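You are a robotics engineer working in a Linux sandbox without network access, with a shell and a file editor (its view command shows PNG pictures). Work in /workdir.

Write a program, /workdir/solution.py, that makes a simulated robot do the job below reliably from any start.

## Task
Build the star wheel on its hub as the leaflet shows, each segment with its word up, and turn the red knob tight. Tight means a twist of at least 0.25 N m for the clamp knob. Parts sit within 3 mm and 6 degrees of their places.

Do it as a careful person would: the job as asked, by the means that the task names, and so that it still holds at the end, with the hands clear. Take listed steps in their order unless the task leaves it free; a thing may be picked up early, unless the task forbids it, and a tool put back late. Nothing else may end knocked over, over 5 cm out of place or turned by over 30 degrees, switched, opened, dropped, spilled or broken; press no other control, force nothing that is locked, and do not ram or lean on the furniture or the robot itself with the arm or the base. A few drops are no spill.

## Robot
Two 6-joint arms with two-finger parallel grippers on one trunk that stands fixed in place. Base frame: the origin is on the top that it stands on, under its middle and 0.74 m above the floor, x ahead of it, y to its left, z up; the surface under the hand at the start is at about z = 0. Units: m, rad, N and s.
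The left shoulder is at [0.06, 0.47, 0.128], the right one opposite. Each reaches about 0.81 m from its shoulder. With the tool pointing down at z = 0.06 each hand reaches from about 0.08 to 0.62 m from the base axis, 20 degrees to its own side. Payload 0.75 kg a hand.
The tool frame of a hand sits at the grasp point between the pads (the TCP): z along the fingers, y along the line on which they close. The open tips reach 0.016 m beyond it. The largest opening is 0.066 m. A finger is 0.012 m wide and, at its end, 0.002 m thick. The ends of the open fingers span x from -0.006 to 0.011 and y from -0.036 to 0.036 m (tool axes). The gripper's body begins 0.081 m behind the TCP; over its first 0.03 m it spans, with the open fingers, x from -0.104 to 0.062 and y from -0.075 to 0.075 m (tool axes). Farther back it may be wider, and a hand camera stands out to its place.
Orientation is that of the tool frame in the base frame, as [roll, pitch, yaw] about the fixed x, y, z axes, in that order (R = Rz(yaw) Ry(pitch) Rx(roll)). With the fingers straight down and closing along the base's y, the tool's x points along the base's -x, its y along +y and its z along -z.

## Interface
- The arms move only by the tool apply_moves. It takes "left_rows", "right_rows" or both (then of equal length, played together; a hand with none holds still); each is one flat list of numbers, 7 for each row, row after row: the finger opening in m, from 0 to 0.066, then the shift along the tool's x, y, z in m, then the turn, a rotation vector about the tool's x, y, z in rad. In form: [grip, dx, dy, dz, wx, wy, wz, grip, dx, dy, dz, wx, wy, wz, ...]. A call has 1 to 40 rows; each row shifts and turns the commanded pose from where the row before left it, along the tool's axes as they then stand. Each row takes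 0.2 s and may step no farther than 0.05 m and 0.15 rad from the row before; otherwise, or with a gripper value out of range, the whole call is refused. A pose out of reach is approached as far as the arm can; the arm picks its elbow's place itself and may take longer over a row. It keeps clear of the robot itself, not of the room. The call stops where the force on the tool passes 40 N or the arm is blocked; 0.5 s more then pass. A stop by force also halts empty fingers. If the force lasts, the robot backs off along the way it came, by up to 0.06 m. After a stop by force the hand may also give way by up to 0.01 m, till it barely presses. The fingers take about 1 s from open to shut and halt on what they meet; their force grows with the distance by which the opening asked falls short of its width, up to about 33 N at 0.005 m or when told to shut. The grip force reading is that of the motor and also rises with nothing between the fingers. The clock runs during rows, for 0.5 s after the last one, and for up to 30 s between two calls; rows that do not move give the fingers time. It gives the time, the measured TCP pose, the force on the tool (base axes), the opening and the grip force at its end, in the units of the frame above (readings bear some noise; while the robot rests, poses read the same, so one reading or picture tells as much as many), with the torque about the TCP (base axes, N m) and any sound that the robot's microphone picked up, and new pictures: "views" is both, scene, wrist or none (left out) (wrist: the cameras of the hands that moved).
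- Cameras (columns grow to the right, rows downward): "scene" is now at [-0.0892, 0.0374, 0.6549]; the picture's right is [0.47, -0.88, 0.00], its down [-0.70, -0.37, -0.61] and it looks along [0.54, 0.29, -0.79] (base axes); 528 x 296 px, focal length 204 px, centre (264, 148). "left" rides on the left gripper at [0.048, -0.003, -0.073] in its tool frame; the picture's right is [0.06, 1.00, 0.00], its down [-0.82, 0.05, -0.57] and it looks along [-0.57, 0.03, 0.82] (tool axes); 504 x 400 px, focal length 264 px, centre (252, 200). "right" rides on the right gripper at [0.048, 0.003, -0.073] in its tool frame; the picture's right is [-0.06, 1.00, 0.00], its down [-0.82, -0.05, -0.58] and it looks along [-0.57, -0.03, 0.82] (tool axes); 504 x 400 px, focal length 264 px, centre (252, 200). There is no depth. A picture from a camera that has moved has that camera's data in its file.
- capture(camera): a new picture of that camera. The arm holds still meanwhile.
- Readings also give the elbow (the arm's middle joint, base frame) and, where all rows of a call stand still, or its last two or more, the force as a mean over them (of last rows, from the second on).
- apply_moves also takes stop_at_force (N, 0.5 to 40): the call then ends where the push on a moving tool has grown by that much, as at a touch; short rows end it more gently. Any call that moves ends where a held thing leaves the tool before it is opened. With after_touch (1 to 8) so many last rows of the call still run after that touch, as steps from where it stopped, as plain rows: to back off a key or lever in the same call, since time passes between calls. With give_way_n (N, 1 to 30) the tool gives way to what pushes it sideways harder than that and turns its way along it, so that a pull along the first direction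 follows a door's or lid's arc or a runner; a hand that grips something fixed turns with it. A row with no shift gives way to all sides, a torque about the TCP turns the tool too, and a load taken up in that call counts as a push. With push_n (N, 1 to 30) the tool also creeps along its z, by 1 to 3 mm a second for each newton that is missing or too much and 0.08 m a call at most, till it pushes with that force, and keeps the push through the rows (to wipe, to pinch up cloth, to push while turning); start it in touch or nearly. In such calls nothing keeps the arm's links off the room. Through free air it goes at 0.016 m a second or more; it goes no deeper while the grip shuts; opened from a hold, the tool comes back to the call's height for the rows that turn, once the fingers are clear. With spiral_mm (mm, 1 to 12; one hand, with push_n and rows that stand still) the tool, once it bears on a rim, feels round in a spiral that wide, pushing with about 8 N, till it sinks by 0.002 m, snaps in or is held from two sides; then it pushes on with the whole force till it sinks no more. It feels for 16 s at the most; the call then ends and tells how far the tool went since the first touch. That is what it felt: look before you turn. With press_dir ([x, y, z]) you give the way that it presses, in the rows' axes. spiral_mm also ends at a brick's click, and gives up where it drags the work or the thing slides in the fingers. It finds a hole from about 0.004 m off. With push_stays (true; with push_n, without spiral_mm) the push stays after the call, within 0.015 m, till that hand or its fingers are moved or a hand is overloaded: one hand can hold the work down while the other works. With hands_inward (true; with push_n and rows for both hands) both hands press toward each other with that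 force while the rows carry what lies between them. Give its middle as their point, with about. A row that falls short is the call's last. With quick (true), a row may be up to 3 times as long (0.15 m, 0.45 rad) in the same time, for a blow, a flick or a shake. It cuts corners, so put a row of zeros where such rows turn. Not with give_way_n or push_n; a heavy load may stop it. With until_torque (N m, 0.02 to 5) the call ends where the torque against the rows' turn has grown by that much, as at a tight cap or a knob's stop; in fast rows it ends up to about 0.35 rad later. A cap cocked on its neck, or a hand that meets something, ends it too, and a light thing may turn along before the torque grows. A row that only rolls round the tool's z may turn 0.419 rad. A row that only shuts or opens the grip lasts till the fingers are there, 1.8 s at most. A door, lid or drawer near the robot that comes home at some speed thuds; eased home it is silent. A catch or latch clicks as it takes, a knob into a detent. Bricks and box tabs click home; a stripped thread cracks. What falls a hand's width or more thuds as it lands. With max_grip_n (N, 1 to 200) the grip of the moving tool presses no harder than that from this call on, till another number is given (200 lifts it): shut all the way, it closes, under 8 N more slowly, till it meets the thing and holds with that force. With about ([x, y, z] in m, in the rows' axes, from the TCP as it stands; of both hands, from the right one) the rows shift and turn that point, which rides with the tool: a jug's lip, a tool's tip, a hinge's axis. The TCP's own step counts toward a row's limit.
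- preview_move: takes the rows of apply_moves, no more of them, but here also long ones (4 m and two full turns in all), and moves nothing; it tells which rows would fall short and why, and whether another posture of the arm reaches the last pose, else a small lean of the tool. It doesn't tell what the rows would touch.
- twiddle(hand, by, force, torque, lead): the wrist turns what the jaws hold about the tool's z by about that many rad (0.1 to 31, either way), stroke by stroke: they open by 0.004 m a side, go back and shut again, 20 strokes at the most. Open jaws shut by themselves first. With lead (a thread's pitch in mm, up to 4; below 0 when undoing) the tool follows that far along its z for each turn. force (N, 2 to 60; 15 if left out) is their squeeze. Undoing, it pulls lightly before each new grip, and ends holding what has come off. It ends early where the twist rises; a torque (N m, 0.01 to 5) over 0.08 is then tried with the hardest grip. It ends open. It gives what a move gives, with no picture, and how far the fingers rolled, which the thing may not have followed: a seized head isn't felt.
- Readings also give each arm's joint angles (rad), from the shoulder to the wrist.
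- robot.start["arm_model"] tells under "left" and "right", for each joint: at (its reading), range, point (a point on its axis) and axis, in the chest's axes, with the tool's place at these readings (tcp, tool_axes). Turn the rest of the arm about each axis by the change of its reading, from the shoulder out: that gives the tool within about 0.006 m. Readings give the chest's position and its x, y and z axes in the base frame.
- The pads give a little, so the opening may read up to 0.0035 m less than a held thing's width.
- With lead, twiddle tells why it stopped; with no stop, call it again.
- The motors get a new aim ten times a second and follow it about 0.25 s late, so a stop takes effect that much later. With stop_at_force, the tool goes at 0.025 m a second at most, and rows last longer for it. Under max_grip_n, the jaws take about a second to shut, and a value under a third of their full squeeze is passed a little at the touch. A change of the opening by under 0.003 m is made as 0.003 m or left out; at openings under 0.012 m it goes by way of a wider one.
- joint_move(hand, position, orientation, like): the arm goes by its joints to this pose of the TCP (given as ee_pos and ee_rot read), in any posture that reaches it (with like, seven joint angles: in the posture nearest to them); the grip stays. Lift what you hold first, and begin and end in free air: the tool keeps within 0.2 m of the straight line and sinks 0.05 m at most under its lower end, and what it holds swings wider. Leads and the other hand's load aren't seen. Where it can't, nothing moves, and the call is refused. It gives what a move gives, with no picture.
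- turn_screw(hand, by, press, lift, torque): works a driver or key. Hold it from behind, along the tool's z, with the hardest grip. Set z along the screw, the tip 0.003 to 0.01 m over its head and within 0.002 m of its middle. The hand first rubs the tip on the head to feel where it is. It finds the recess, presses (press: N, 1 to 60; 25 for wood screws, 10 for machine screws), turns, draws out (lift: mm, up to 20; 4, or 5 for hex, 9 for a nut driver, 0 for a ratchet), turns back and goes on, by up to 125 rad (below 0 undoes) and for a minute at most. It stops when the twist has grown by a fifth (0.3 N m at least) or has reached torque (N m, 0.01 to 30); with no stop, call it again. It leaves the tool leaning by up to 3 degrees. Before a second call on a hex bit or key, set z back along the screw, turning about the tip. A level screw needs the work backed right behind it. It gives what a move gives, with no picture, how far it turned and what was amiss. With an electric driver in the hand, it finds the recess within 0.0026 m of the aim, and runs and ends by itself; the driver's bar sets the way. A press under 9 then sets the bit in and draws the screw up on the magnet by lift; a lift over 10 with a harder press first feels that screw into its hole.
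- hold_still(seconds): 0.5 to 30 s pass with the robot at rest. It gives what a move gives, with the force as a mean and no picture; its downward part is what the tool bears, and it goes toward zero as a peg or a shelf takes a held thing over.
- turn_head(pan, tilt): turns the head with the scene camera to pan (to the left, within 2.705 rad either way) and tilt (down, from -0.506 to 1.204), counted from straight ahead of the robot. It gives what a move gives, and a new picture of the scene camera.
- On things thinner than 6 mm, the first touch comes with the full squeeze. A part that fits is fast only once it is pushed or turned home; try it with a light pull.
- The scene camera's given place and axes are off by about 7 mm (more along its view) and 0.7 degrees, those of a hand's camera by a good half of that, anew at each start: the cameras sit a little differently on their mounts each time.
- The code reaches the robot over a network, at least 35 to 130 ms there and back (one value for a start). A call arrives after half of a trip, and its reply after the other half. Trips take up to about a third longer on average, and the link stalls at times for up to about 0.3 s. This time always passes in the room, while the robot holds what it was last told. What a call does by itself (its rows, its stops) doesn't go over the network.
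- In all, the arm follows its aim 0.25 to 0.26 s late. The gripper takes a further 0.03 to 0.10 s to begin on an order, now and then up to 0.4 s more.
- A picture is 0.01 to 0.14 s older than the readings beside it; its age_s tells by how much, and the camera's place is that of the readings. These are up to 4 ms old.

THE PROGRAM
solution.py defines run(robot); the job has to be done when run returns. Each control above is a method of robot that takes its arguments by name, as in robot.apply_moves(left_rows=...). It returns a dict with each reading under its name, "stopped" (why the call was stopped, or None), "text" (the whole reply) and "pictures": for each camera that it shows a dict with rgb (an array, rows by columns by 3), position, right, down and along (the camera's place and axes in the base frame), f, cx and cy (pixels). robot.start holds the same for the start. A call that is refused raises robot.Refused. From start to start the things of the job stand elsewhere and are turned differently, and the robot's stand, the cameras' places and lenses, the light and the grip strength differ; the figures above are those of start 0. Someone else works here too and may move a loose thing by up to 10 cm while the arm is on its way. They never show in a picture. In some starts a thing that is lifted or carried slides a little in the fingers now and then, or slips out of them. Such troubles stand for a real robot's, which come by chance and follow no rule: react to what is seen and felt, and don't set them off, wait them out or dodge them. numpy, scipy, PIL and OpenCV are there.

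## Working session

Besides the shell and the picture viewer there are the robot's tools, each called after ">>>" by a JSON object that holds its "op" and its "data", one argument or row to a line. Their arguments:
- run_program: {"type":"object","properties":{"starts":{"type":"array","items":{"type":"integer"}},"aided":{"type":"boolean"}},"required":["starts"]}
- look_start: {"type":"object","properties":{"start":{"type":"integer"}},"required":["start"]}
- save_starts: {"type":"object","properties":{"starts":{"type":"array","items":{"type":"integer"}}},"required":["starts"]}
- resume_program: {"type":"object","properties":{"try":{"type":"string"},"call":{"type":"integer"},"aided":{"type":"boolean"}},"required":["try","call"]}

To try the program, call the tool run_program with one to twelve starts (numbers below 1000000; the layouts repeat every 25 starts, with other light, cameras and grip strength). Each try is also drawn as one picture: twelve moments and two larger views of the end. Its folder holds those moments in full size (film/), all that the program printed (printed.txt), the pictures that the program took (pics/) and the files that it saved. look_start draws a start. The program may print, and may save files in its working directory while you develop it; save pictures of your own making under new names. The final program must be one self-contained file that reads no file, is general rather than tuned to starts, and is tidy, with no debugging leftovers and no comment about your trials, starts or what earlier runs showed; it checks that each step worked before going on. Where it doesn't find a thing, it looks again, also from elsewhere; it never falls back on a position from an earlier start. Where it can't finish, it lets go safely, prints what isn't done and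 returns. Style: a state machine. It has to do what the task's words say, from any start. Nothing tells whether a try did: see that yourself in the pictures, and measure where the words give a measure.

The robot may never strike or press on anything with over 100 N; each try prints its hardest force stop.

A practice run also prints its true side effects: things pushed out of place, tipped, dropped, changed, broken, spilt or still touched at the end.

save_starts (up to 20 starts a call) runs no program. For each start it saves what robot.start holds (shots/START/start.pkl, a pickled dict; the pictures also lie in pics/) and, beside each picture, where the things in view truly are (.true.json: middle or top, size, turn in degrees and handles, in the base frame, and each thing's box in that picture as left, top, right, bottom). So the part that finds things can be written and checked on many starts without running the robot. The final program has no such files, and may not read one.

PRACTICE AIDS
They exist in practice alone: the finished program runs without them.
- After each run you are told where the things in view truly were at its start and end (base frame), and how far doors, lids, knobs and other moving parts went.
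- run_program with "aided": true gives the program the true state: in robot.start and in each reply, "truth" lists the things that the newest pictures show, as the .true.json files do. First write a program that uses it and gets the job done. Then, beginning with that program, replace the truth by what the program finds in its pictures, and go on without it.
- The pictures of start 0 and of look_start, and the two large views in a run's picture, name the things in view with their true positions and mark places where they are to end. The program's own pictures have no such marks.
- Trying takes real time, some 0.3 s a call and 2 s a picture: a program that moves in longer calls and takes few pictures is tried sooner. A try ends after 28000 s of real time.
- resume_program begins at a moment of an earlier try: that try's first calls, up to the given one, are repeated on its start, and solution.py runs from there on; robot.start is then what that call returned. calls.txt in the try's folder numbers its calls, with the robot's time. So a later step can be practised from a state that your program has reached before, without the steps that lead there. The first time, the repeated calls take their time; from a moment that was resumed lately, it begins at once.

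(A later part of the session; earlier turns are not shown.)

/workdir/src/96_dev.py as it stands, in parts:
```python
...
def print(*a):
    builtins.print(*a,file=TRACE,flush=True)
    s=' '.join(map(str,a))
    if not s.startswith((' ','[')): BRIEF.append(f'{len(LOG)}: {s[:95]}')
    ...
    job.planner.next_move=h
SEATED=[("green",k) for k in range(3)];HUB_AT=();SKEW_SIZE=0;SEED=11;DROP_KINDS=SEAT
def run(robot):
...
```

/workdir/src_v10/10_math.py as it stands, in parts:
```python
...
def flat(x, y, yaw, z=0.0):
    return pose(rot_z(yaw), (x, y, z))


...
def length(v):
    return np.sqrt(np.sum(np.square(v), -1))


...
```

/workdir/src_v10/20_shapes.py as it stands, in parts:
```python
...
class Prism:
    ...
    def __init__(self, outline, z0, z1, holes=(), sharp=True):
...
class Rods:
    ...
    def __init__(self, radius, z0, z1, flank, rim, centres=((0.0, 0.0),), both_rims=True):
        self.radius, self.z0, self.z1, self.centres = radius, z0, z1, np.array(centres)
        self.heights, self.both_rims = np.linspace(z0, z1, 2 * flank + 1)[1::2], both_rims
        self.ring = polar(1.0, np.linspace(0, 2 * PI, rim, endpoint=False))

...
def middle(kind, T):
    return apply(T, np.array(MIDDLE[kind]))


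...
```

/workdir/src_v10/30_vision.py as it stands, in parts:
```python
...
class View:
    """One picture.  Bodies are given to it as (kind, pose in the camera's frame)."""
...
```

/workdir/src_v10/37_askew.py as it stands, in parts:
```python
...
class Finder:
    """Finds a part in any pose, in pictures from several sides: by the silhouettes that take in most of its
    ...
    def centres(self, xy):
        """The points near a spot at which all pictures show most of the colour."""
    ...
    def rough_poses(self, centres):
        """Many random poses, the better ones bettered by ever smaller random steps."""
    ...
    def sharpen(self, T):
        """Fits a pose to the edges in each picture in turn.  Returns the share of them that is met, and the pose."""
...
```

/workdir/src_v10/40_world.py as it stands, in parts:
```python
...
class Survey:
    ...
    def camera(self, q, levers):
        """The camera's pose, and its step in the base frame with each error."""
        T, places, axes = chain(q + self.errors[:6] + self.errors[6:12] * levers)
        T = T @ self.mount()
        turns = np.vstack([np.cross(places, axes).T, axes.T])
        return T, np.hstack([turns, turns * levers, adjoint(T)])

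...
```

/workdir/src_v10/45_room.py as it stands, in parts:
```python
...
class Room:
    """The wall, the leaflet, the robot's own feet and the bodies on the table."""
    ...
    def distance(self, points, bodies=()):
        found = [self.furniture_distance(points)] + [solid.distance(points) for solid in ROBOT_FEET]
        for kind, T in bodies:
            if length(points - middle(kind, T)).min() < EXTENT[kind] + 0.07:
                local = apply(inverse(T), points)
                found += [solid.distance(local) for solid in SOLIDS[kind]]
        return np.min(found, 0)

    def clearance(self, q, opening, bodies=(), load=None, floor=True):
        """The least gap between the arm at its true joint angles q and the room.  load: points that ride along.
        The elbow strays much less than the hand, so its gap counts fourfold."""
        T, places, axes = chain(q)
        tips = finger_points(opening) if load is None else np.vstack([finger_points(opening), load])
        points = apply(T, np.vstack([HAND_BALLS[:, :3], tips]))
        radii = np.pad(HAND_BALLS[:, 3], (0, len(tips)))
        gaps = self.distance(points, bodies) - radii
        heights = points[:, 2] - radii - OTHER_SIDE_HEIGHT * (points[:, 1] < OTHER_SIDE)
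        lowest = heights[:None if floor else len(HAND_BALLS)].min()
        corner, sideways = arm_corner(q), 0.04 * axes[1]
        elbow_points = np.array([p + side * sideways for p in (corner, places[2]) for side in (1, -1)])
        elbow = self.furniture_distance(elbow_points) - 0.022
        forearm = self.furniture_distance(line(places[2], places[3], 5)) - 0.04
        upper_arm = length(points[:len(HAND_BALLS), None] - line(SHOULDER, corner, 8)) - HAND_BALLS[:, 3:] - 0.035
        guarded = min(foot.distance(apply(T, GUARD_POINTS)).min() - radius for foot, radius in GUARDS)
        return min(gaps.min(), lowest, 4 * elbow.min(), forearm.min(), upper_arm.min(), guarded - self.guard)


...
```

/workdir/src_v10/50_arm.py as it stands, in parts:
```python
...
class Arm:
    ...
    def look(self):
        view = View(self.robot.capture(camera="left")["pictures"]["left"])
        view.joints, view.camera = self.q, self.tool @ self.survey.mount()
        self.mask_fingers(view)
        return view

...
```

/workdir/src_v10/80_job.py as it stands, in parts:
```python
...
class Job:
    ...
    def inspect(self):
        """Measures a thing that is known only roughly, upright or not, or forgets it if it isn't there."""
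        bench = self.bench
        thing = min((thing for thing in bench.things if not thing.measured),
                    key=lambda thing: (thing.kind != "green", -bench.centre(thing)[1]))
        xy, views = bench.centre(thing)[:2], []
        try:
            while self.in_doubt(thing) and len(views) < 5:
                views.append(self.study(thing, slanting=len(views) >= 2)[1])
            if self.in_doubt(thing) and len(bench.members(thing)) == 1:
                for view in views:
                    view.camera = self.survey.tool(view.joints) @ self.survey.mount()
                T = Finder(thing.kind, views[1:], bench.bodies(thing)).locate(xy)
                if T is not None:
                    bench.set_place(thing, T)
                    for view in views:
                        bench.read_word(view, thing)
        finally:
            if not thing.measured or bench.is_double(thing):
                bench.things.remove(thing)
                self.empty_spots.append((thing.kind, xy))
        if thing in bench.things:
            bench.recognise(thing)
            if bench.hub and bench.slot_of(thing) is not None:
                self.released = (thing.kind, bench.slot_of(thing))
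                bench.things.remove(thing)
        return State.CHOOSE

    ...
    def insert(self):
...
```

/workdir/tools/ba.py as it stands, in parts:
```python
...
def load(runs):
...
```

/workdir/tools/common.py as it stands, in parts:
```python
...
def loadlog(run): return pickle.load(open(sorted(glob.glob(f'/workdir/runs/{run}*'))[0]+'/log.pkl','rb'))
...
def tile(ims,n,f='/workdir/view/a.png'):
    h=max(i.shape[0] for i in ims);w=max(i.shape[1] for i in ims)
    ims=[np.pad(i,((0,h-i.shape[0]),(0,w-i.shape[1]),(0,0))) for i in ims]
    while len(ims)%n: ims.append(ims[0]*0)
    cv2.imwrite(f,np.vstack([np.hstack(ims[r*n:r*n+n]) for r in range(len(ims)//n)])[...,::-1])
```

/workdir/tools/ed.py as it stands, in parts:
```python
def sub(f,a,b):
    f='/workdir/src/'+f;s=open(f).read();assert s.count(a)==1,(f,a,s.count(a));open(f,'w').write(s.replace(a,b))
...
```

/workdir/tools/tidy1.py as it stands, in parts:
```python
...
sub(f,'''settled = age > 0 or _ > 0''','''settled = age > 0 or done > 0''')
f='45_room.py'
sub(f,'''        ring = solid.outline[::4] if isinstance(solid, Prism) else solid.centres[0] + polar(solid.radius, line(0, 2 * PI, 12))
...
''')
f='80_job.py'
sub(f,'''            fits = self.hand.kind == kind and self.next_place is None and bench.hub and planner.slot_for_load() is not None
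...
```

View /workdir/view/a.png

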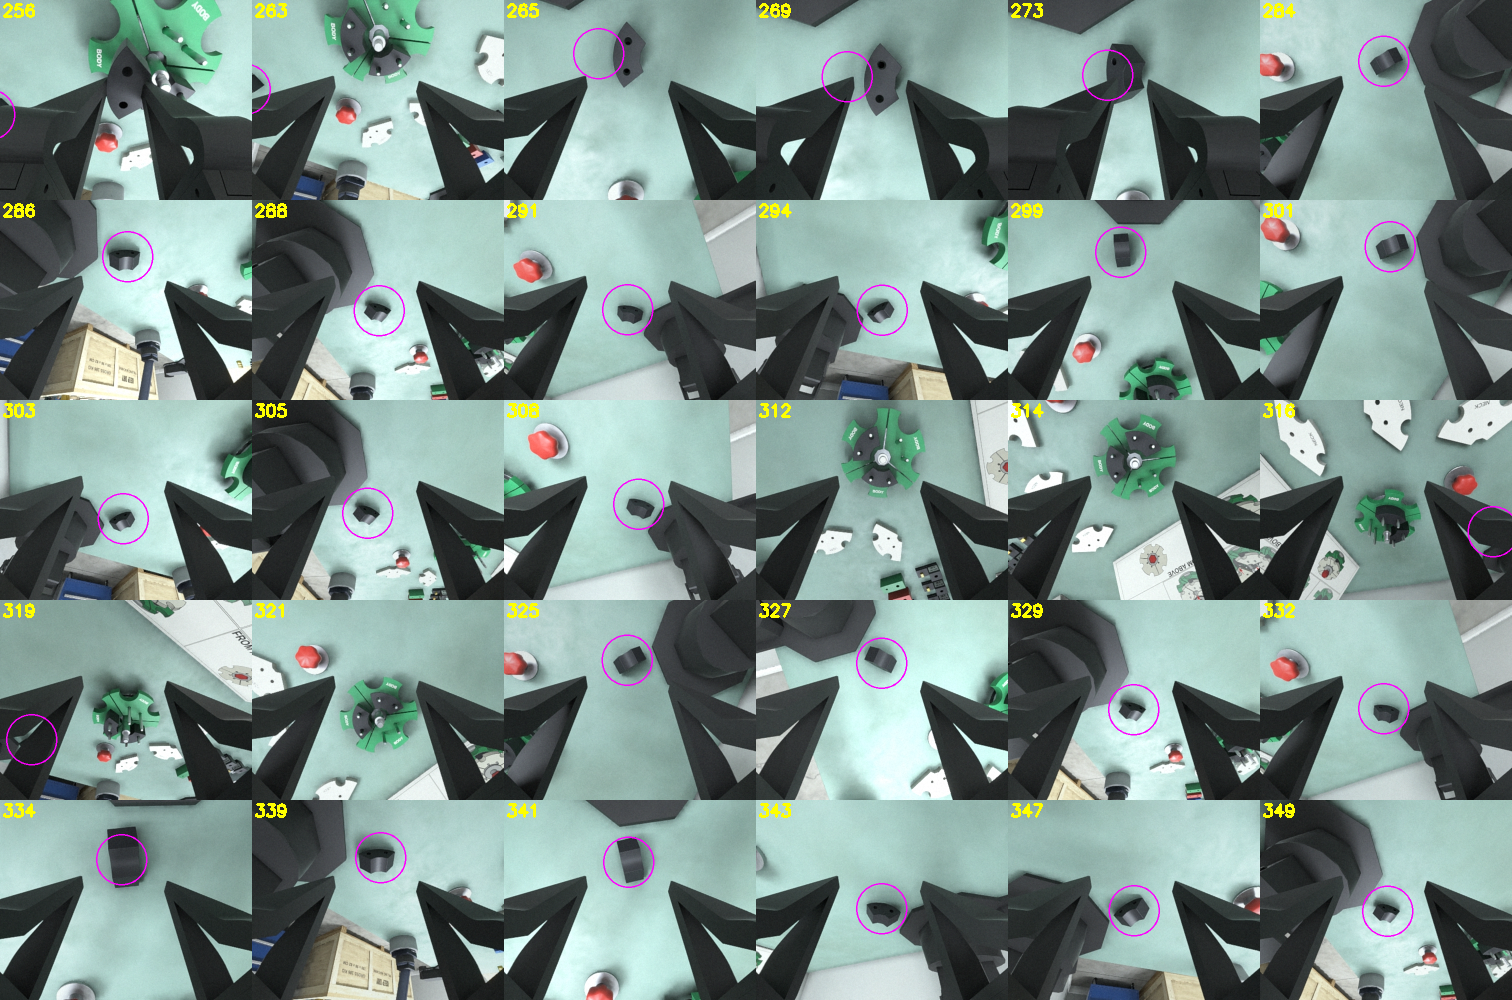

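```bash
cd /workdir && cat src/37_askew.py
```

```text
# ---------------------------------------------------------------- parts that lie askew

INK = {"green": 0.3, "white": -0.03}


@functools.lru_cache(None)
def convex_pieces(kind):
    """The corners of convex pieces that together make up a thing."""
    found = []
    for solid in SOLIDS[kind]:
        if isinstance(solid, Rods):
            rings = [arc(solid.radius, 0, 2 * PI, 12, centre) for centre in solid.centres]
        else:
            rings = [solid.outline]
            if kind in SEGMENTS:
                rings = [solid.outline[np.abs(heading(solid.outline.T) - a) < 0.58] for a in (-PI / 3, 0, PI / 3)]
            rings = [cv2.approxPolyDP(cv2.convexHull(ring.astype(np.float32)), 0.0008, True)[:, 0] for ring in rings]
        found += [np.vstack([at_height(ring, solid.z0), at_height(ring, solid.z1)]) for ring in rings]
    return found


def shows_word(view, kind, T, others):
    """Whether the face of a segment that is turned to the camera bears the word; None if it can't be seen well.
    The poses are in the camera's frame."""
    eye = inverse(T)[:3, 3] - (WORD_RADIUS, 0, 0.007)
    rows = WORD_RADIUS + np.array([-0.008, -0.007, -0.0015, 0, 0.0015, 0.007, 0.008])
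    face = SOLIDS[kind][0].z1 * (eye[2] > 0)
    points = apply(T, np.array([[(x, y, face) for y in np.linspace(-0.009, 0.009, 25)] for x in rows]))
    uv = view.project(points)
    shown = view.lookup(view.free, uv).all() and view.in_sight(points.reshape(-1, 3), others).all()
    if not shown or abs(eye[2]) < 0.5 * length(eye):
        return None
    red = np.log(cv2.remap(view.rgb[..., 0], uv.astype(np.float32), None, cv2.INTER_LINEAR) + 8).mean(1)
    ink = (red[2:5].mean() - np.array([red[:2].mean(), red[5:].mean()])) / INK[kind]
    return True if ink.min() > 1 else False if abs(ink.mean()) < 0.55 and length(eye) < 0.19 else None


class Finder:
    """Finds a part in any pose, in pictures from several sides: by the silhouettes that take in most of its
    colour, and then by the edges."""
    SHRINK, REACH, APART = 3, 0.09, 0.006
    COLOURS = {"green": "green", "knob": "knob", "spacer": "dark", "white": "pale", "hub": "pale"}

    def __init__(self, kind, views, bodies):
        self.kind, self.views, self.bodies = kind, views, bodies
        self.pieces = [piece - MIDDLE[kind] for piece in convex_pieces(kind)]
        self.weights = [self.weigh(view) for view in views]
        self.random = np.random.default_rng(0)

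    def silhouette(self, pieces, shape):
        mask = np.zeros(shape, np.uint8)
        for corners in pieces:
            cv2.fillConvexPoly(mask, cv2.convexHull(corners), 1, shift=3)
        return mask

    def cells(self, view, points):
        """Where world points lie in a shrunk picture, in eighths of a pixel."""
        uv = view.project(apply(inverse(view.camera), points))
        return np.round(((uv + 0.5) / self.SHRINK - 0.5) * 8).astype(np.int32)

    def weigh(self, view):
        """How much each pixel speaks for the part being there."""
        shape = np.array(view.free.shape) // self.SHRINK
        height, width = shape * self.SHRINK
        rgb, free = (cv2.resize(image[:height, :width], tuple(shape[::-1]), interpolation=cv2.INTER_AREA)
                     for image in (view.rgb, view.free.astype(np.float32)))
        masks = colour_masks(rgb, Plan(view, 0.0).mat_colour)
        bodies = [(kind, T) for kind, T in self.bodies if (inverse(view.camera) @ T)[2, 3] > 0.1]
        same_colour = {self.kind} if self.kind in ("green", "knob") else set(SOLIDS) - {"green"}
        known, alike = (self.silhouette([self.cells(view, apply(T, piece)) for kind, T in bodies if kind in kinds
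                                         for piece in convex_pieces(kind)], shape) for kinds in (SOLIDS, same_colour))
        weights = np.where(known, -0.6, -1.0)
        if self.kind == "knob":
            weights[~masks["mat"] & (known == 0)] = 0.3
        colour = masks[self.COLOURS[self.kind]]
        weights[colour] = np.where(cv2.dilate(alike, np.ones((3, 3))), 0.1, 1.0)[colour]
        return (weights * (free > 0.9)).astype(np.float32)

    def scores(self, R, p):
        total = np.zeros(len(R))
        for view, weights in zip(self.views, self.weights):
            pieces = [self.cells(view, piece @ R.transpose(0, 2, 1) + p[:, None]) for piece in self.pieces]
            total += [np.vdot(self.silhouette(corners, weights.shape), weights) for corners in zip(*pieces)]
        return total

    def centres(self, xy):
        """The points near a spot at which all pictures show most of the colour."""
        steps = np.arange(-self.REACH, self.REACH, 0.008)
        points = np.array(list(itertools.product(xy[0] + steps, xy[1] + steps, np.arange(0.008, 0.125, 0.008))))
        votes = [view.lookup(cv2.GaussianBlur(weights, (0, 0), 3), self.cells(view, points) / 8)
                 for view, weights in zip(self.views, self.weights)]
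        votes = np.mean(votes, 0) + np.min(votes, 0)
        return points[np.argsort(-votes)[:60]] if votes.max() > 0 else None

    def above_table(self, R, p):
        lowest = (np.vstack(self.pieces) @ R.transpose(0, 2, 1))[..., 2].min(1) + p[:, 2]
        return p - np.minimum(lowest, 0)[:, None] * UP

    def best_of_each(self, R, p, scores, count):
        """The best poses, leaving out those that fill much the same space as a better one."""
        corners = np.vstack(self.pieces)
        corners = corners[np.linspace(0, len(corners) - 1, 24).astype(int)]
        chosen, clouds = [], np.empty((0, len(corners), 3))
        for k in np.argsort(-scores):
            cloud = corners @ R[k].T + p[k]
            if np.all(length(clouds[:, :, None] - cloud).min(2).mean(1) > self.APART):
                chosen, clouds = chosen + [k], np.vstack([clouds, cloud[None]])
            if len(chosen) == count:
                break
        return chosen

    def rough_poses(self, centres):
        """Many random poses, the better ones bettered by ever smaller random steps."""
        R = Rotation.from_quat(self.random.normal(size=(3000, 4))).as_matrix()
        p = self.above_table(R, self.random.choice(centres, len(R)))
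        scores = self.scores(R, p)
        for count, size in zip(np.geomspace(100, 10, 12).astype(int), np.geomspace(0.3, 0.03, 12)):
            best = self.best_of_each(R, p, scores, count)
            steps = self.random.normal(size=(len(best), 14, 6)) * size * (np.arange(14) > 0)[:, None]
            R = (Rotation.from_rotvec(steps[..., 3:].reshape(-1, 3)).as_matrix() @ np.repeat(R[best], 14, 0))
            p = self.above_table(R, (p[best, None] + 0.02 * steps[..., :3]).reshape(-1, 3))
            scores = self.scores(R, p)
            best = np.arange(len(best)) * 14 + scores.reshape(-1, 14).argmax(1)
            R, p, scores = R[best], p[best], scores[best]
        return [pose(turn, place) @ pose(p=-np.array(MIDDLE[self.kind])) for turn, place in zip(R, p)]

    def sharpen(self, T):
        """Fits a pose to the edges in each picture in turn.  Returns the share of them that is met, and the pose."""
        for shift, turn, reach in ((0.004, 0.12, 10), (0.002, 0.05, 7), (0.001, 0.02, 4)):
            doubt, fits = loose_spread(self.kind, shift, turn), []
            for view in self.views:
                guess = inverse(view.camera) @ T
                fits.append(view.fit([(self.kind, IDENTITY)], guess, doubt, view.from_here(self.bodies), reach))
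                T = view.camera @ fits[-1].T
                doubt = np.linalg.inv(np.linalg.inv(doubt) + fits[-1].information)
                doubt += loose_spread(self.kind, 0.0007, 0.01)
        return sum(fit.hits for fit in fits) / (sum(fit.count for fit in fits) + 10), T

    def locate(self, xy):
        centres = self.centres(xy)
        if centres is None:
            return None
        share, T = max((self.sharpen(T) for T in self.rough_poses(centres)), key=lambda found: found[0])
        return T if share > 0.7 else None
```

```bash
cd /workdir && sed -i 's/^SEATED=\[("green",k) for k in range(3)\];/SEATED=[("green",k) for k in range(3)]+[("spacer",0),("spacer",1)];/' src/96_dev.py && grep -n "^SEATED" src/96_dev.py && ./mk.sh && grep -n "class Rods" -A22 src/20_shapes.py && sed -n 1,75p src/30_vision.py
```

```text
97:SEATED=[("green",k) for k in range(3)]+[("spacer",0),("spacer",1)];HUB_AT=();SKEW_SIZE=0;SEED=11;DROP_KINDS=SEAT
2582 solution.py
70:class Rods:
71-    """Equal upright cylinders, with so many edge points on each flank and on each rim."""
72-
73-    def __init__(self, radius, z0, z1, flank, rim, centres=((0.0, 0.0),), both_rims=True):
74-        self.radius, self.z0, self.z1, self.centres = radius, z0, z1, np.array(centres)
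75-        self.heights, self.both_rims = np.linspace(z0, z1, 2 * flank + 1)[1::2], both_rims
76-        self.ring = polar(1.0, np.linspace(0, 2 * PI, rim, endpoint=False))
77-
78-    def distance(self, points):
79-        sideways = length(points[..., None, :2] - self.centres).min(-1) - self.radius
80-        return slab_distance(sideways, points[..., 2], self.z0, self.z1)
81-
82-    def edges(self, eye):
83-        normals = np.tile(self.ring, (len(self.centres), 1))
84-        rims = np.repeat(self.centres, len(self.ring), 0) + self.radius * normals
85-        found = rim_edges(rims, normals, self.z0, self.z1, eye, self.both_rims)
86-        away = eye[:2] - self.centres
87-        seen = length(away) > max(1.2 * self.radius, 0.12 * abs(eye[2] - self.z1))
88-        for sign in (1, -1):
89-            angles = heading(away[seen].T) + sign * np.arccos(self.radius / length(away[seen]))
90-            xy = np.repeat(self.centres[seen] + polar(self.radius, angles), len(self.heights), 0)
91-            found.append((at_height(xy, np.tile(self.heights, seen.sum())), np.tile(UP, (len(xy), 1))))
92-        return found

# ---------------------------------------------------------------- edges in pictures

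class View:
    """One picture.  Bodies are given to it as (kind, pose in the camera's frame)."""

    def __init__(self, picture):
        self.rgb = picture["rgb"].astype(np.float32)
        self.f, self.centre = picture["f"], np.array([picture["cx"], picture["cy"]]) - 0.5
        axes = np.column_stack([picture["right"], picture["down"], picture["along"]])
        self.camera = pose(Rotation.from_matrix(axes).as_matrix(), picture["position"])
        self.free = np.zeros(self.rgb.shape[:2], np.uint8)
        self.free[3:-3, 3:-3] = 1
        self.joints = self.field = None

    def project(self, points):
        return points[..., :2] / np.maximum(points[..., 2:], 0.01) * self.f + self.centre

    def lookup(self, image, uv):
        cell = np.clip(np.round(uv), 0, np.array(image.shape[1::-1]) - 1).astype(int)
        return image[cell[..., 1], cell[..., 0]]

    def cover(self, points, border):
        """Marks the hull of some world points, and so many pixels round it, as hidden."""
        seen = apply(inverse(self.camera), points)
        if np.any(seen[:, 2] > 0.05):
            hull = [cv2.convexHull(np.round(self.project(seen[seen[:, 2] > 0.05])).astype(np.int32))]
            cv2.fillPoly(self.free, hull, 0)
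            cv2.polylines(self.free, hull, True, 0, 2 * border + 1)

    def normals(self, T, points, ways):
        """Where edge points lie in the picture, their normals there, and how long a millimetre of edge looks."""
        uv = self.project(apply(T, points))
        run = self.project(apply(T, points + 0.001 * ways)) - uv
        size = length(run) + 1e-9
        return uv, run[:, ::-1] * (1, -1) / size[:, None], size

    def from_here(self, bodies):
        """Carries bodies from the base frame into the camera's."""
        return placed(inverse(self.camera), bodies)

    def visible_edges(self, members, T, others=(), framed=True):
        """Edge points and directions, in the frame T, of bodies that are fixed in that frame."""
        points, ways = [], []
        for kind, place in members:
            eye = inverse(T @ place)[:3, 3]
            for solid in SOLIDS[kind]:
                for p, w in solid.edges(eye):
                    points.append(apply(place, p))
                    ways.append(w @ place[:3, :3].T)
        points, ways = np.vstack(points), np.vstack(ways)
        uv, _, size = self.normals(T, points, ways)
        keep = (size > 0.04 * np.median(size)) & ((self.lookup(self.free, uv) > 0) | (not framed))
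        keep[keep] = self.in_sight(apply(T, points[keep]), placed(T, members) + list(others))
        return points[keep], ways[keep]

    @staticmethod
    def in_sight(points, bodies):
        """Which points, in the camera's frame, none of the bodies hides."""
        shown = np.ones(len(points), bool)
        for kind, place in bodies:
            if np.any(length(np.cross(points[shown], middle(kind, place))) < EXTENT[kind] * length(points[shown])):
                local, eye = apply(inverse(place), points[shown]), inverse(place)[:3, 3]
                shown[shown] = ~np.any([solid.hides(local, eye) for solid in SOLIDS[kind]], 0)
        return shown

    def edge_candidates(self, uv, normal, reach):
        """The offsets and strengths of the three strongest edges along each normal."""
        offsets = np.arange(-reach - 1.5, reach + 1.6, 0.5)
        profile = 0
        for k in (-1, 0, 1):
            grid = (uv + k * normal[:, ::-1] * (-1, 1))[:, None] + offsets[:, None] * normal[:, None]
            profile += cv2.remap(self.rgb, grid.astype(np.float32), None, cv2.INTER_LINEAR,
                                 borderMode=cv2.BORDER_REPLICATE) / 3
        step = length(profile[:, 4:] + profile[:, 3:-1] - profile[:, 1:-3] - profile[:, :-4]) / 2
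```

>>> {"op": "resume_program", "data": {
  "try": "047_start10018",
  "call": 251,
  "aided": true
}}

```text
start 10018: the program ran to its end; ended at 808 s after 222 calls; force stops 0; side effects: none; picture: runs/048_start10018/film.png
truly, at the start (base frame, m): star wheel hub middle [0.395, 0.175, 0.046], turned -30.0 degrees; green star segment middle [0.225, 0.466, 0.007], turned -68.0 degrees; spacer block middle [0.353, 0.307, 0.014], turned -46.0 degrees; white star segment middle [0.199, 0.041, 0.006], turned -1.0 degrees; green star segment middle [0.353, 0.434, 0.007], turned -97.0 degrees; spacer block middle [0.176, 0.34, 0.014], turned -77.0 degrees; white star segment middle [0.33, -0.019, 0.006], turned -84.0 degrees; green star segment middle [0.456, 0.445, 0.007], turned -87.0 degrees; spacer block middle [0.432, 0.296, 0.014], turned -72.0 degrees; white star segment middle [0.48, -0.023, 0.006], turned -96.0 degrees; clamp knob middle [0.23, 0.141, 0.018], turned 21.0 degrees; solenoid coil middle [0.396, -0.268, 0.015], turned -90.0 degrees; valve island leaflet middle [0.666, -0.452, 0.133], turned -90.0 degrees; blue valve middle [0.292, -0.268, 0.013], turned -90.0 degrees; fittings block middle [0.432, -0.698, 0.01], turned -90.0 degrees; pressure gauge middle [0.46, -0.733, 0.039], turned -90.0 degrees
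truly, at the end (base frame, m): star wheel hub middle [0.396, 0.175, 0.046], turned -31.0 degrees; green star segment middle [0.437, 0.174, 0.029], turned 89.0 degrees; spacer block middle [0.38, 0.148, 0.05], turned -30.0 degrees; white star segment middle [0.199, 0.041, 0.006], turned -1.0 degrees; green star segment middle [0.375, 0.139, 0.029], turned -30.0 degrees; spacer block middle [0.147, 0.335, 0.015], turned -41.0 degrees; white star segment middle [0.33, -0.019, 0.006], turned -84.0 degrees; green star segment middle [0.375, 0.21, 0.029], turned -151.0 degrees; spacer block middle [0.38, 0.201, 0.05], turned -151.0 degrees; white star segment middle [0.48, -0.023, 0.006], turned -96.0 degrees; clamp knob middle [0.23, 0.141, 0.018], turned 21.0 degrees; solenoid coil middle [0.396, -0.268, 0.015], turned -90.0 degrees; valve island leaflet middle [0.666, -0.452, 0.133], turned -90.0 degrees; blue valve middle [0.292, -0.268, 0.013], turned -90.0 degrees; fittings block middle [0.432, -0.698, 0.01], turned -90.0 degrees; pressure gauge middle [0.46, -0.733, 0.039], turned -90.0 degrees
220: Not done: 1 x spacer not on the hub.
220: Not done: 3 x white segment not on the hub.
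220: Not done: 1 x knob not on the hub.
220: Not done: the knob isn't tight. {'finder-spacer-none': 15, 'nofit': 76, 'empty': 1}
```

```bash
cd /workdir && cat > exp/e10018.py <<'E'
import sys; sys.path.insert(0,'tools')
from common import *
run='048_start10018';L=loadlog(run);F=pickle.load(open(f'runs/{run}/finds.pkl','rb'))
room=Room();room.wall=flat(0.35,0.597,0);room.leaflet=flat(0.585,0.293,0);room.doubt=0.006
ims=[]
for kind,vs,bodies,xy,T in F:
    if length(xy-(0.147,0.335))>0.08: print('elsewhere',xy);continue
    views=[]
    for i,cam,free in vs:
        v=View(L[i][2]['pictures']['left']);v.camera=cam;v.free=free;views.append(v)
    t0=time.time()
    f=Finder(kind,views,bodies) if Finder.__init__.__code__.co_argcount==4 else Finder(kind,views,bodies,room)
    t1=time.time();c=f.centres(xy);share,T=max((f.sharpen(T) for T in f.rough_poses(c)),key=lambda r:r[0])
    print(xy,'centres near truth',(length(c-(0.147,0.335,0.015))<0.03).mean().round(2),'median',np.median(c,0),'share',round(share,2),middle(kind,T),T[2,:3].round(2),round(t1-t0,2))
    if len(ims)<12:
        for v,w in zip(views,f.weights): ims.append(cv2.resize(np.dstack([((w+1)*127).astype(np.uint8)]*3),None,fx=2,fy=2,interpolation=0))
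tile(ims,4)
E
python exp/e10018.py
```

```text
[0.147 0.332] centres near truth 0.17 median [0.113 0.394 0.016] share 0.13 [0.11   0.3961 0.0308] [ 0.62 -0.77 -0.12] 0.17
elsewhere [ 0.285 -0.25 ]
[0.144 0.335] centres near truth 0.3 median [0.11  0.389 0.016] share 0.37 [0.1241 0.3925 0.02  ] [-0.9   0.24 -0.37] 0.16
elsewhere [ 0.285 -0.25 ]
elsewhere [ 0.399 -0.142]
elsewhere [ 0.399 -0.211]
[0.144 0.335] centres near truth 0.48 median [0.118 0.385 0.016] share 0.11 [0.1264 0.4312 0.0434] [-0.21 -0.15  0.97] 0.16
[0.15  0.335] centres near truth 0.3 median [0.124 0.401 0.016] share 0.11 [0.1139 0.4178 0.0643] [0.41 0.6  0.68] 0.16
elsewhere [ 0.291 -0.25 ]
elsewhere [ 0.402 -0.142]
[0.15  0.335] centres near truth 0.28 median [0.124 0.405 0.016] share 0.15 [0.1047 0.4124 0.0708] [0.39 0.55 0.74] 0.17
elsewhere [ 0.291 -0.25 ]
elsewhere [ 0.402 -0.142]
elsewhere [ 0.402 -0.211]
[0.147 0.338] centres near truth 0.27 median [0.121 0.4   0.016] share 0.43 [0.1241 0.3946 0.0207] [-0.89 -0.23  0.39] 0.18
```

```bash
cd /workdir && python - <<'E'
import sys; sys.path.insert(0,'tools')
from ed import *
sub('37_askew.py','''    def __init__(self, kind, views, bodies):
        self.kind, self.views, self.bodies = kind, views, bodies
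''','''    def __init__(self, kind, views, bodies, room):
        self.kind, self.views, self.bodies, self.room = kind, views, bodies, room
''')
sub('37_askew.py','''        """How much each pixel speaks for the part being there."""''','''        """How much each pixel speaks for the part being there: little where something known has its colour."""''')
sub('37_askew.py','''        weights = np.where(known, -0.6, -1.0)
''','''        fixtures = self.room.meets(view.camera[:3, 3], view.rays((np.indices(shape[::-1]).T + 0.5) * self.SHRINK))
        known, alike = known | fixtures, alike | (fixtures & (len(same_colour) > 1))
        weights = np.where(known, -0.6, -1.0)
''')
sub('30_vision.py','''    def lookup(self, image, uv):''','''    def rays(self, uv):
        """The directions, in the base frame, in which some pixels look."""
        return np.dstack([(uv - self.centre) / self.f, np.ones(uv.shape[:2])]) @ self.camera[:3, :3].T

    def lookup(self, image, uv):''')
sub('45_room.py','''    def clearance(self, q, opening''','''    def meets(self, eye, rays):
        """Which rays from a point meet the furniture or the robot's feet on their way to the table."""
        ways = rays / np.maximum(-rays[..., 2:] / eye[2], 1.5)
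        return np.any([self.distance(eye + share * ways) < 0.002 for share in np.linspace(0.2, 1, 24)], 0)

    def clearance(self, q, opening''')
sub('80_job.py','Finder(thing.kind, views[1:], bench.bodies(thing))','Finder(thing.kind, views[1:], bench.bodies(thing), self.room)')
E
python exp/e10018.py
```

```text
[0.147 0.332] centres near truth 0.92 median [0.145 0.338 0.016] share 0.57 [0.1476 0.3314 0.0172] [-0.97 -0.23 -0.05] 1.17
elsewhere [ 0.285 -0.25 ]
[0.144 0.335] centres near truth 1.0 median [0.15  0.333 0.016] share 0.96 [0.1512 0.3338 0.0148] [-0.98  0.17 -0.  ] 1.14
elsewhere [ 0.285 -0.25 ]
elsewhere [ 0.399 -0.142]
elsewhere [ 0.399 -0.211]
[0.144 0.335] centres near truth 1.0 median [0.15  0.341 0.016] share 0.95 [0.1508 0.3357 0.015 ] [-0.98  0.18 -0.  ] 1.13
[0.15  0.335] centres near truth 0.97 median [0.148 0.341 0.016] share 0.89 [0.1514 0.3356 0.0147] [-0.98 -0.18  0.01] 1.16
elsewhere [ 0.291 -0.25 ]
elsewhere [ 0.402 -0.142]
[0.15  0.335] centres near truth 0.93 median [0.148 0.341 0.016] share 0.88 [0.1517 0.3358 0.0146] [-0.98  0.18 -0.01] 1.33
elsewhere [ 0.291 -0.25 ]
elsewhere [ 0.402 -0.142]
elsewhere [ 0.402 -0.211]
[0.147 0.338] centres near truth 1.0 median [0.149 0.336 0.016] share 0.96 [0.1514 0.3354 0.0144] [-0.98 -0.18  0.  ] 0.89
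```

View /workdir/view/a.png

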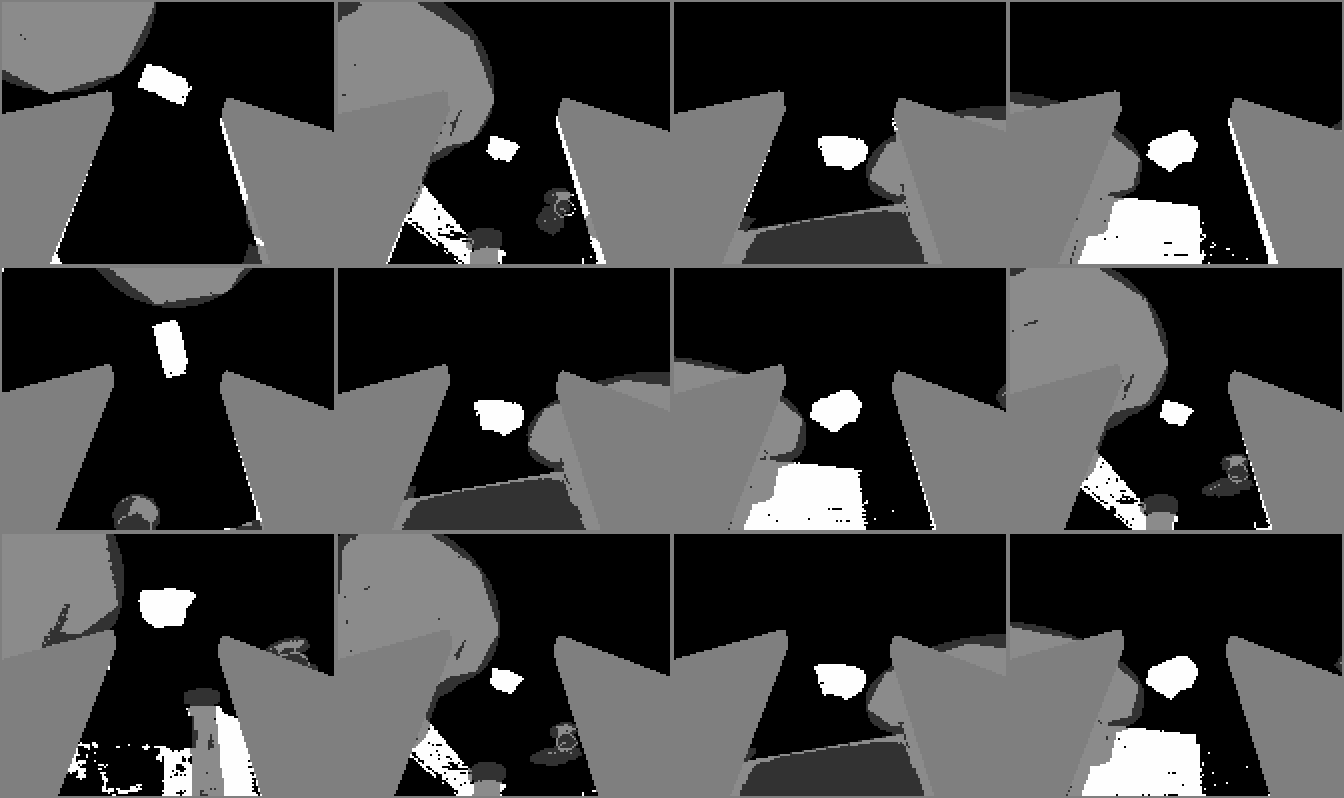

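```bash
cd /workdir && ./mk.sh && cat src/75_planner.py && sed -n '/^def askew_grips/,$p' src/68_grips.py
```

```text
2593 solution.py


# ---------------------------------------------------------------- choosing grips and places

RELEASE = {"green": SEAT["green"] + 0.001, "spacer": SEAT["spacer"] + 0.012, "white": SEAT["white"] + 0.001,
           "knob": KNOB_START}
SLACK = {"green": 0.014, "spacer": 0.008, "white": 0.014, "knob": 0.014}
HOVER = 0.025

# A thing to take and its grip; with a place, it is put down there first.
Move = collections.namedtuple("Move", "cost thing grip place")
NO_MOVE = Move(np.inf, None, None, None)


class Planner:
    """Finds grips that the arm can take at both ends of a carry, and places to put a thing in between."""
    MARGIN, DETOUR, LAST_RESORT = 0.004, 0.6, 3.0

    def __init__(self, hand):
        self.hand, self.bench, self.room = hand, hand.bench, hand.room
        self.fitting = {kind: grips(kind, True) for kind in SEAT}
        self.fetching = {kind: grips(kind, False) for kind in NEEDED}
        self.dragging = {kind: drags(kind) if kind in SEGMENTS else [] for kind in NEEDED}

    def can_take(self, T, grip, bodies, margin=MARGIN, wider=0.0):
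        options = {"bodies": bodies, "opening": grip.opening + wider, "floor": False, "loaded": False}
        return all(self.hand.fits(grip.on(T, back), margin, **options) for back in (0, 0.05, 0.025))

    def can_take_where_it_is(self, thing, grip, margin=MARGIN):
        return self.can_take(self.bench.place(thing), grip, self.bench.in_the_way(thing), margin)

    def can_seat(self, kind, hub, slot, tool, turns=(0,)):
        """Whether a part can go into a slot, with the tool at the given pose in the part's frame."""
        wheel, loose = placed(hub, self.bench.members_of("hub")), self.bench.bodies(self.bench.hub)
        seated = hub @ slot_pose(slot, RELEASE[kind])
        empty = {"opening": self.fitting[kind][0].width + SLACK[kind], "loaded": False}
        return all(self.hand.fits(hub @ slot_pose(slot, z) @ flat(0, 0, turn) @ tool, self.MARGIN, bodies=[], **empty)
                   for z in (RELEASE[kind], ENTRY[kind] + HOVER) for turn in turns) \
            and self.hand.fits(seated @ tool, -0.002, bodies=wheel + loose, **empty) \
            and self.room.distance(apply(seated, body_points(kind)), loose).min() > 0.002

    def seatings(self, kind, hub, slots):
        """The pairs of grip and slot that the arm can serve, the best grips first."""
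        return ((grip, slot) for grip in self.fitting[kind] for slot in slots
                if self.can_seat(kind, hub, slot, grip.tool, (0.1, -0.1)))

    def can_screw(self, hub, margin):
        yaws = heading(hub[:3, 3] - SHOULDER) + np.linspace(-2.4, 2.4, 7)
        tools = (hand_pose(hub[:3, 3] + z * UP, yaw) for z in (0.135, 0.083) for yaw in yaws)
        return all(self.hand.fits(tool, margin, bodies=[], opening=0.052, loaded=False) for tool in tools)

    def hub_serves(self, hub, margin=0.01):
        """Whether the rest of the job can be done with the hub at this pose."""
        if not self.can_screw(hub, margin):
            return False
        for kind in SEAT:
            slots = self.bench.free_slots(kind)
            for group in [slots] if kind == "knob" else [[slot] for slot in slots]:
                if self.bench.count_seated(kind) < NEEDED[kind] and not any(self.seatings(kind, hub, group)):
                    return False
        return True

    def fitting_plan(self, kind):
        """The best way to take a loose part straight onto the hub."""
        hub, best = self.bench.place(self.bench.hub), NO_MOVE
        for grip, _ in self.seatings(kind, hub, self.bench.free_slots(kind)):
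            if grip.cost > best.cost:
                break
            for thing in self.bench.upright(kind):
                if thing.cost(grip) < best.cost and self.can_take_where_it_is(thing, grip):
                    best = Move(thing.cost(grip), thing, grip, None)
        return best

    def slot_for_load(self):
        kind, hub, tool = self.hand.kind, self.bench.place(self.bench.hub), inverse(self.hand.load)
        slots = [slot for slot in self.bench.free_slots(kind) if self.can_seat(kind, hub, slot, tool)]
        rolls = [self.hand.survey.joints(hub @ slot_pose(slot, RELEASE[kind]) @ tool)[5] for slot in slots]
        return slots[np.argmin(np.abs(np.array(rolls) - self.hand.arm.q[5]))] if slots else None

    def free_places(self, kind, near, bodies, turning=True):
        """Flat poses with room round them, those closest to a pose first."""
        points, start, yaw = body_points(kind) + (0, 0, 0.001), middle(kind, near), heading(near[:, 0])
        if kind == "hub":
            points = np.vstack([points] + [at_height(arc(WHEEL_RADIUS, 0, 2 * PI, 24), z) for z in (0.022, 0.05)])
            steps, turns = np.arange(-10, 11) * 0.015, (0, 0.25, -0.25, 0.45, -0.45)
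        else:
            steps, turns = np.arange(-20, 21) * 0.02, np.arange(-8, 9) * PI / 8 if turning else [0]
        shifts = np.array(list(itertools.product(steps, steps, turns)))
        xy = start[:2] + shifts[:, :2]
        reach = length(xy - SHOULDER[:2])
        usable = (reach > 0.19) & (reach < 0.52) & (xy[:, 0] > 0.1) & (xy[:, 1] > min(0.02, start[1]))
        usable[usable] = self.room.distance(at_height(xy[usable], 0.008), bodies) > 0.025
        cost = length(shifts[:, :2]) + 0.04 * np.abs(shifts[:, 2])
        for k in np.flatnonzero(usable)[np.argsort(cost[usable])]:
            T = upright_at(kind, xy[k], yaw + shifts[k, 2])
            if self.room.distance(apply(T, points), bodies).min() > 0.012:
                yield T

    def good_places(self, kind, near, bodies, turning=True):
        """Free places from which the job can go on well."""
        if kind == "hub":
            return (T for T in self.free_places(kind, near, bodies) if self.hub_serves(T, 0.025))
        easy = list(dict.fromkeys(grip for grip, _ in itertools.islice(
            self.seatings(kind, self.bench.place(self.bench.hub), self.bench.free_slots(kind)), 8)))[:3]
        return (T for T in self.free_places(kind, near, bodies, turning)
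                if any(all(self.can_take(T @ flat(0, dy, 0), grip, bodies, wider=0.006) for dy in (0.004, -0.004))
                       for grip in easy))

    def can_slide(self, kind, start, goal, bodies):
        points = apply(start, body_points(kind) + (0, 0, 0.001))
        least = min(0.004, self.room.distance(points, bodies).min() - 0.001)
        shifts = np.linspace(0, 1, 12)[:, None] * (goal - start)[:3, 3]
        return all(self.room.distance(points + shift, bodies).min() > least for shift in shifts)

    def usable_grips(self, thing, choices, margin=MARGIN):
        """The best few grips in which the arm can take a thing where it is."""
        usable = (grip for grip in sorted(choices, key=thing.cost) if self.can_take_where_it_is(thing, grip, margin))
        return list(itertools.islice(usable, 6))

    def fetching_plan(self, thing, lifting=True, shunned=()):
        """The best way to bring a thing to a better place, by lifting or by dragging it."""
        kind, T, bodies = thing.kind, self.bench.place(thing), self.bench.bodies(thing)
        usable = self.usable_grips(thing, (self.fetching if lifting else self.dragging)[kind])
        places = self.good_places(kind, T, bodies + list(shunned), lifting)
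        places = (goal for goal in places if lifting or self.can_slide(kind, T, goal, bodies))
        for place in itertools.islice(places, 60 if usable else 0):
            for grip in usable:
                if grip.cost < usable[0].cost + 0.25 and self.can_take(place, grip, bodies):
                    return Move(thing.cost(grip) + self.DETOUR * (1 + thing.fetched), thing, grip, place)
        return NO_MOVE

    def righting_plan(self, thing):
        """The best way to pick up a thing that lies askew."""
        usable = self.usable_grips(thing, askew_grips(thing.kind, thing.askew), 0.003)
        place = upright_under(thing.kind, thing.askew)
        return next((Move(thing.cost(grip), thing, grip, place) for grip in usable), NO_MOVE)

    def freeing_plan(self, thing):
        """The best way to drag a thing that can't be taken to where it has more room."""
        kind, T, bodies = thing.kind, self.bench.place(thing), self.bench.bodies(thing)

        def merit(goal):
            room = self.room.distance(apply(goal, body_points(kind) * (1, 1, 0.5)), bodies).min()
            return min(room, 0.05) - 0.3 * abs(length(middle(kind, goal)[:2] - SHOULDER[:2]) - 0.35)

        goals = [moved(T, *polar(r, a)) for r in (0.04, 0.07) for a in line(0, 2 * PI, 16)]
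        least_y = min(0.02, middle(kind, T)[1])
        goals = [goal for goal in goals if middle(kind, goal)[1] > least_y and self.can_slide(kind, T, goal, bodies)]
        goals.sort(key=merit, reverse=True)
        usable = self.usable_grips(thing, drags(kind, T))
        return next((Move(thing.cost(grip) + self.LAST_RESORT, thing, grip, goal) for goal in goals for grip in usable
                     if self.can_take(goal, grip, bodies)), NO_MOVE)

    def clearing_plan(self, thing):
        """The best way to take the hub away from a thing that lies close to it."""
        hub, spot = self.bench.hub, self.bench.centre(thing)[:2]
        close = length(self.bench.centre(hub)[:2] - spot) < 0.12
        return self.fetching_plan(hub, shunned=[("hub", flat(*spot, 0))]) if close else NO_MOVE

    def next_move(self, kind):
        """Things that lie askew come first, then a hub that stands badly, then the parts of the kind that is due."""
        bench = self.bench
        askew = [thing for thing in bench.things if thing.askew is not None]
        for thing in sorted(askew, key=lambda thing: -bench.centre(thing)[2]):
            move = min(self.righting_plan(thing), self.freeing_plan(thing), key=lambda move: move.cost)
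            if move.thing or thing is bench.hub:
                return move
        move = NO_MOVE if self.hub_serves(bench.place(bench.hub)) else self.fetching_plan(bench.hub)
        if move.cost < 3:
            return move
        moves = [self.fitting_plan(kind)]
        if moves[0].cost > self.DETOUR + 0.05:
            moves += [self.fetching_plan(thing, lifting) for thing in bench.upright(kind) for lifting in (True, False)]
        for plan in (self.clearing_plan, self.freeing_plan):
            if not any(move.thing for move in moves):
                moves += [plan(thing) for thing in bench.upright(kind)]
        return min(moves, key=lambda move: move.cost)

    def upright_set_downs(self, near):
        """The held thing's and the tool's poses for setting it down upright: at good places, then at any."""
        hand, bodies = self.hand, self.bench.bodies()
        holds = [Grip(tool, None, hand.grip.opening, 0) for tool in (inverse(hand.load), hand.grip.tool)
                 if above_table(moved(tool, dz=0.003), hand.grip.opening) and abs(tool[2, 1]) < 0.25]
        if holds:
            good = self.good_places(hand.kind, near, bodies) if self.bench.hub or hand.kind == "hub" else ()
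            free = self.free_places(hand.kind, near, bodies)
            places = itertools.chain(itertools.islice(good, 150), itertools.islice(free, 1000))
            yield from ((T, hold.on(T)) for T in places for hold in holds if self.can_take(T, hold, bodies))

    def leaning_set_downs(self, near):
        """The same for setting it down as upright as may be, with room for it to topple.  The hand leans
        sideways to the arm, where it can also lean the other way to take the thing again."""
        hand, bodies = self.hand, self.bench.bodies()
        spots = np.vstack([SHOULDER[:2] + polar(r, np.arange(-1.4, 0.2, 0.05)) for r in np.arange(0.24, 0.47, 0.02)])
        room = self.room.distance(at_height(spots, 0.008), bodies)
        merit = np.minimum(room, EXTENT[hand.kind] + 0.04) - 0.05 * length(spots - near[:2, 3])
        spots = [spots[k] for k in np.argsort(-merit) if room[k] > 0.04 and spots[k, 1] > 0.02][:60]
        turns = (PI / 2, -PI / 2, 1.0, -1.0, 2.1, -2.1)
        for (_, *lean), turn, xy in itertools.product(leans(hand.kind, hand.load, OPEN), turns, spots):
            tool = over(hand.kind, hand.load, hand_pose((0, 0, 0), heading(xy - SHOULDER[:2]) + turn, *lean), xy)
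            if self.can_take(IDENTITY, Grip(tool, None, OPEN, 0), bodies, 0.007) \
                    and self.room.distance(apply(tool @ hand.load, body_points(hand.kind)), bodies).min() > 0.015:
                yield tool @ hand.load, tool

    def place_for_load(self, near, strange):
        """Where to put down what the hand holds, away from some strange points, and the tool's pose there."""
        kind = self.hand.kind
        for T, tool in itertools.chain(self.upright_set_downs(near), self.leaning_set_downs(near)):
            points = apply(T, body_points(kind))[:, :2]
            close = strange[length(strange - middle(kind, T)[:2]) < EXTENT[kind] + 0.01]
            if not len(close) or length(close[:, None] - points).min() > 0.01:
                return T, tool
        raise Trouble("no place to put the part down")
def askew_grips(kind, T):
    """The grips on a thing in any pose.  Those cost least in which it can be set down most nearly upright."""
    up, backs, found = T[2, :3], np.arange(0, 0.05, 0.004)[:, None, None], []
    for (contact, y, width, opening, cost), sign in itertools.product(opposite_faces(kind), (1, -1)):
        y, slope = sign * y, abs(y @ up)
        if slope > (0.15 if kind == "knob" else 0.62):
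            continue
        away = (up - (y @ up) * y) / np.sqrt(1 - slope ** 2)
        for pitch in np.radians(np.arange(-60, 61, 10)):
            R = np.column_stack([np.cross(away, y), y, -away]) @ rot_y(pitch)
            for depth in (0.008, 0.004, 0.0):
                tool = pose(R, contact - R @ (PINCH - (0, 0, depth)))
                way_in = apply(tool, finger_points(opening, FINE_FINGER_POINTS)) + backs * away
                squeeze = body_distance(kind, apply(tool, finger_points(width, FINE_FINGER_POINTS)))
                if above_table(T @ tool, opening) and -0.003 < squeeze < 0.002 and body_distance(kind, way_in) > 0.002:
                    left = min(leans(kind, inverse(tool), opening), default=(PI, 0))[0]
                    total = cost + left + 0.3 * abs(pitch) + slope + 30 * (0.008 - depth)
                    found.append(Grip(tool, width - 2 * squeeze, opening, total, away))
                    break
    return sorted(found, key=lambda grip: grip.cost)
```

>>> {"op": "resume_program", "data": {
  "try": "047_start10018",
  "call": 251,
  "aided": true
}}

```text
start 10018: the program ran to its end; ended at 996 s after 454 calls; force stops 0; side effects: none; picture: runs/049_start10018/film.png
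truly, at the start (base frame, m): star wheel hub middle [0.395, 0.175, 0.046], turned -30.0 degrees; green star segment middle [0.225, 0.466, 0.007], turned -68.0 degrees; spacer block middle [0.353, 0.307, 0.014], turned -46.0 degrees; white star segment middle [0.199, 0.041, 0.006], turned -1.0 degrees; green star segment middle [0.353, 0.434, 0.007], turned -97.0 degrees; spacer block middle [0.176, 0.34, 0.014], turned -77.0 degrees; white star segment middle [0.33, -0.019, 0.006], turned -84.0 degrees; green star segment middle [0.456, 0.445, 0.007], turned -87.0 degrees; spacer block middle [0.432, 0.296, 0.014], turned -72.0 degrees; white star segment middle [0.48, -0.023, 0.006], turned -96.0 degrees; clamp knob middle [0.23, 0.141, 0.018], turned 21.0 degrees; solenoid coil middle [0.396, -0.268, 0.015], turned -90.0 degrees; valve island leaflet middle [0.666, -0.452, 0.133], turned -90.0 degrees; blue valve middle [0.292, -0.268, 0.013], turned -90.0 degrees; fittings block middle [0.432, -0.698, 0.01], turned -90.0 degrees; pressure gauge middle [0.46, -0.733, 0.039], turned -90.0 degrees
truly, at the end (base frame, m): star wheel hub middle [0.392, 0.175, 0.046], turned -26.0 degrees; white star segment middle [0.373, 0.138, 0.07], turned -27.0 degrees; green star segment middle [0.373, 0.138, 0.029], turned -26.0 degrees; white star segment middle [0.369, 0.209, 0.07], turned -146.0 degrees; green star segment middle [0.369, 0.209, 0.029], turned -146.0 degrees; white star segment middle [0.433, 0.177, 0.07], turned 94.0 degrees; clamp knob middle [0.392, 0.175, 0.094], turned 46.0 degrees; solenoid coil middle [0.396, -0.268, 0.015], turned -90.0 degrees; valve island leaflet middle [0.666, -0.452, 0.133], turned -90.0 degrees; blue valve middle [0.292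, -0.268, 0.013], turned -90.0 degrees; fittings block middle [0.432, -0.698, 0.01], turned -90.0 degrees; pressure gauge middle [0.46, -0.733, 0.039], turned -90.0 degrees; solenoid coil middle [0.396, -0.208, 0.015], turned -90.0 degrees; red valve middle [0.292, -0.208, 0.013], turned -90.0 degrees; solenoid coil middle [0.396, -0.148, 0.015], turned -90.0 degrees; green valve middle [0.292, -0.148, 0.013], turned -90.0 degrees
452: The star wheel is built and its knob is tight (0.40 N m). {'finder-spacer-none': 2, 'finder-spacer': 1, 'unsettled': 2, 'nofit': 15, 'empty': 0}
```

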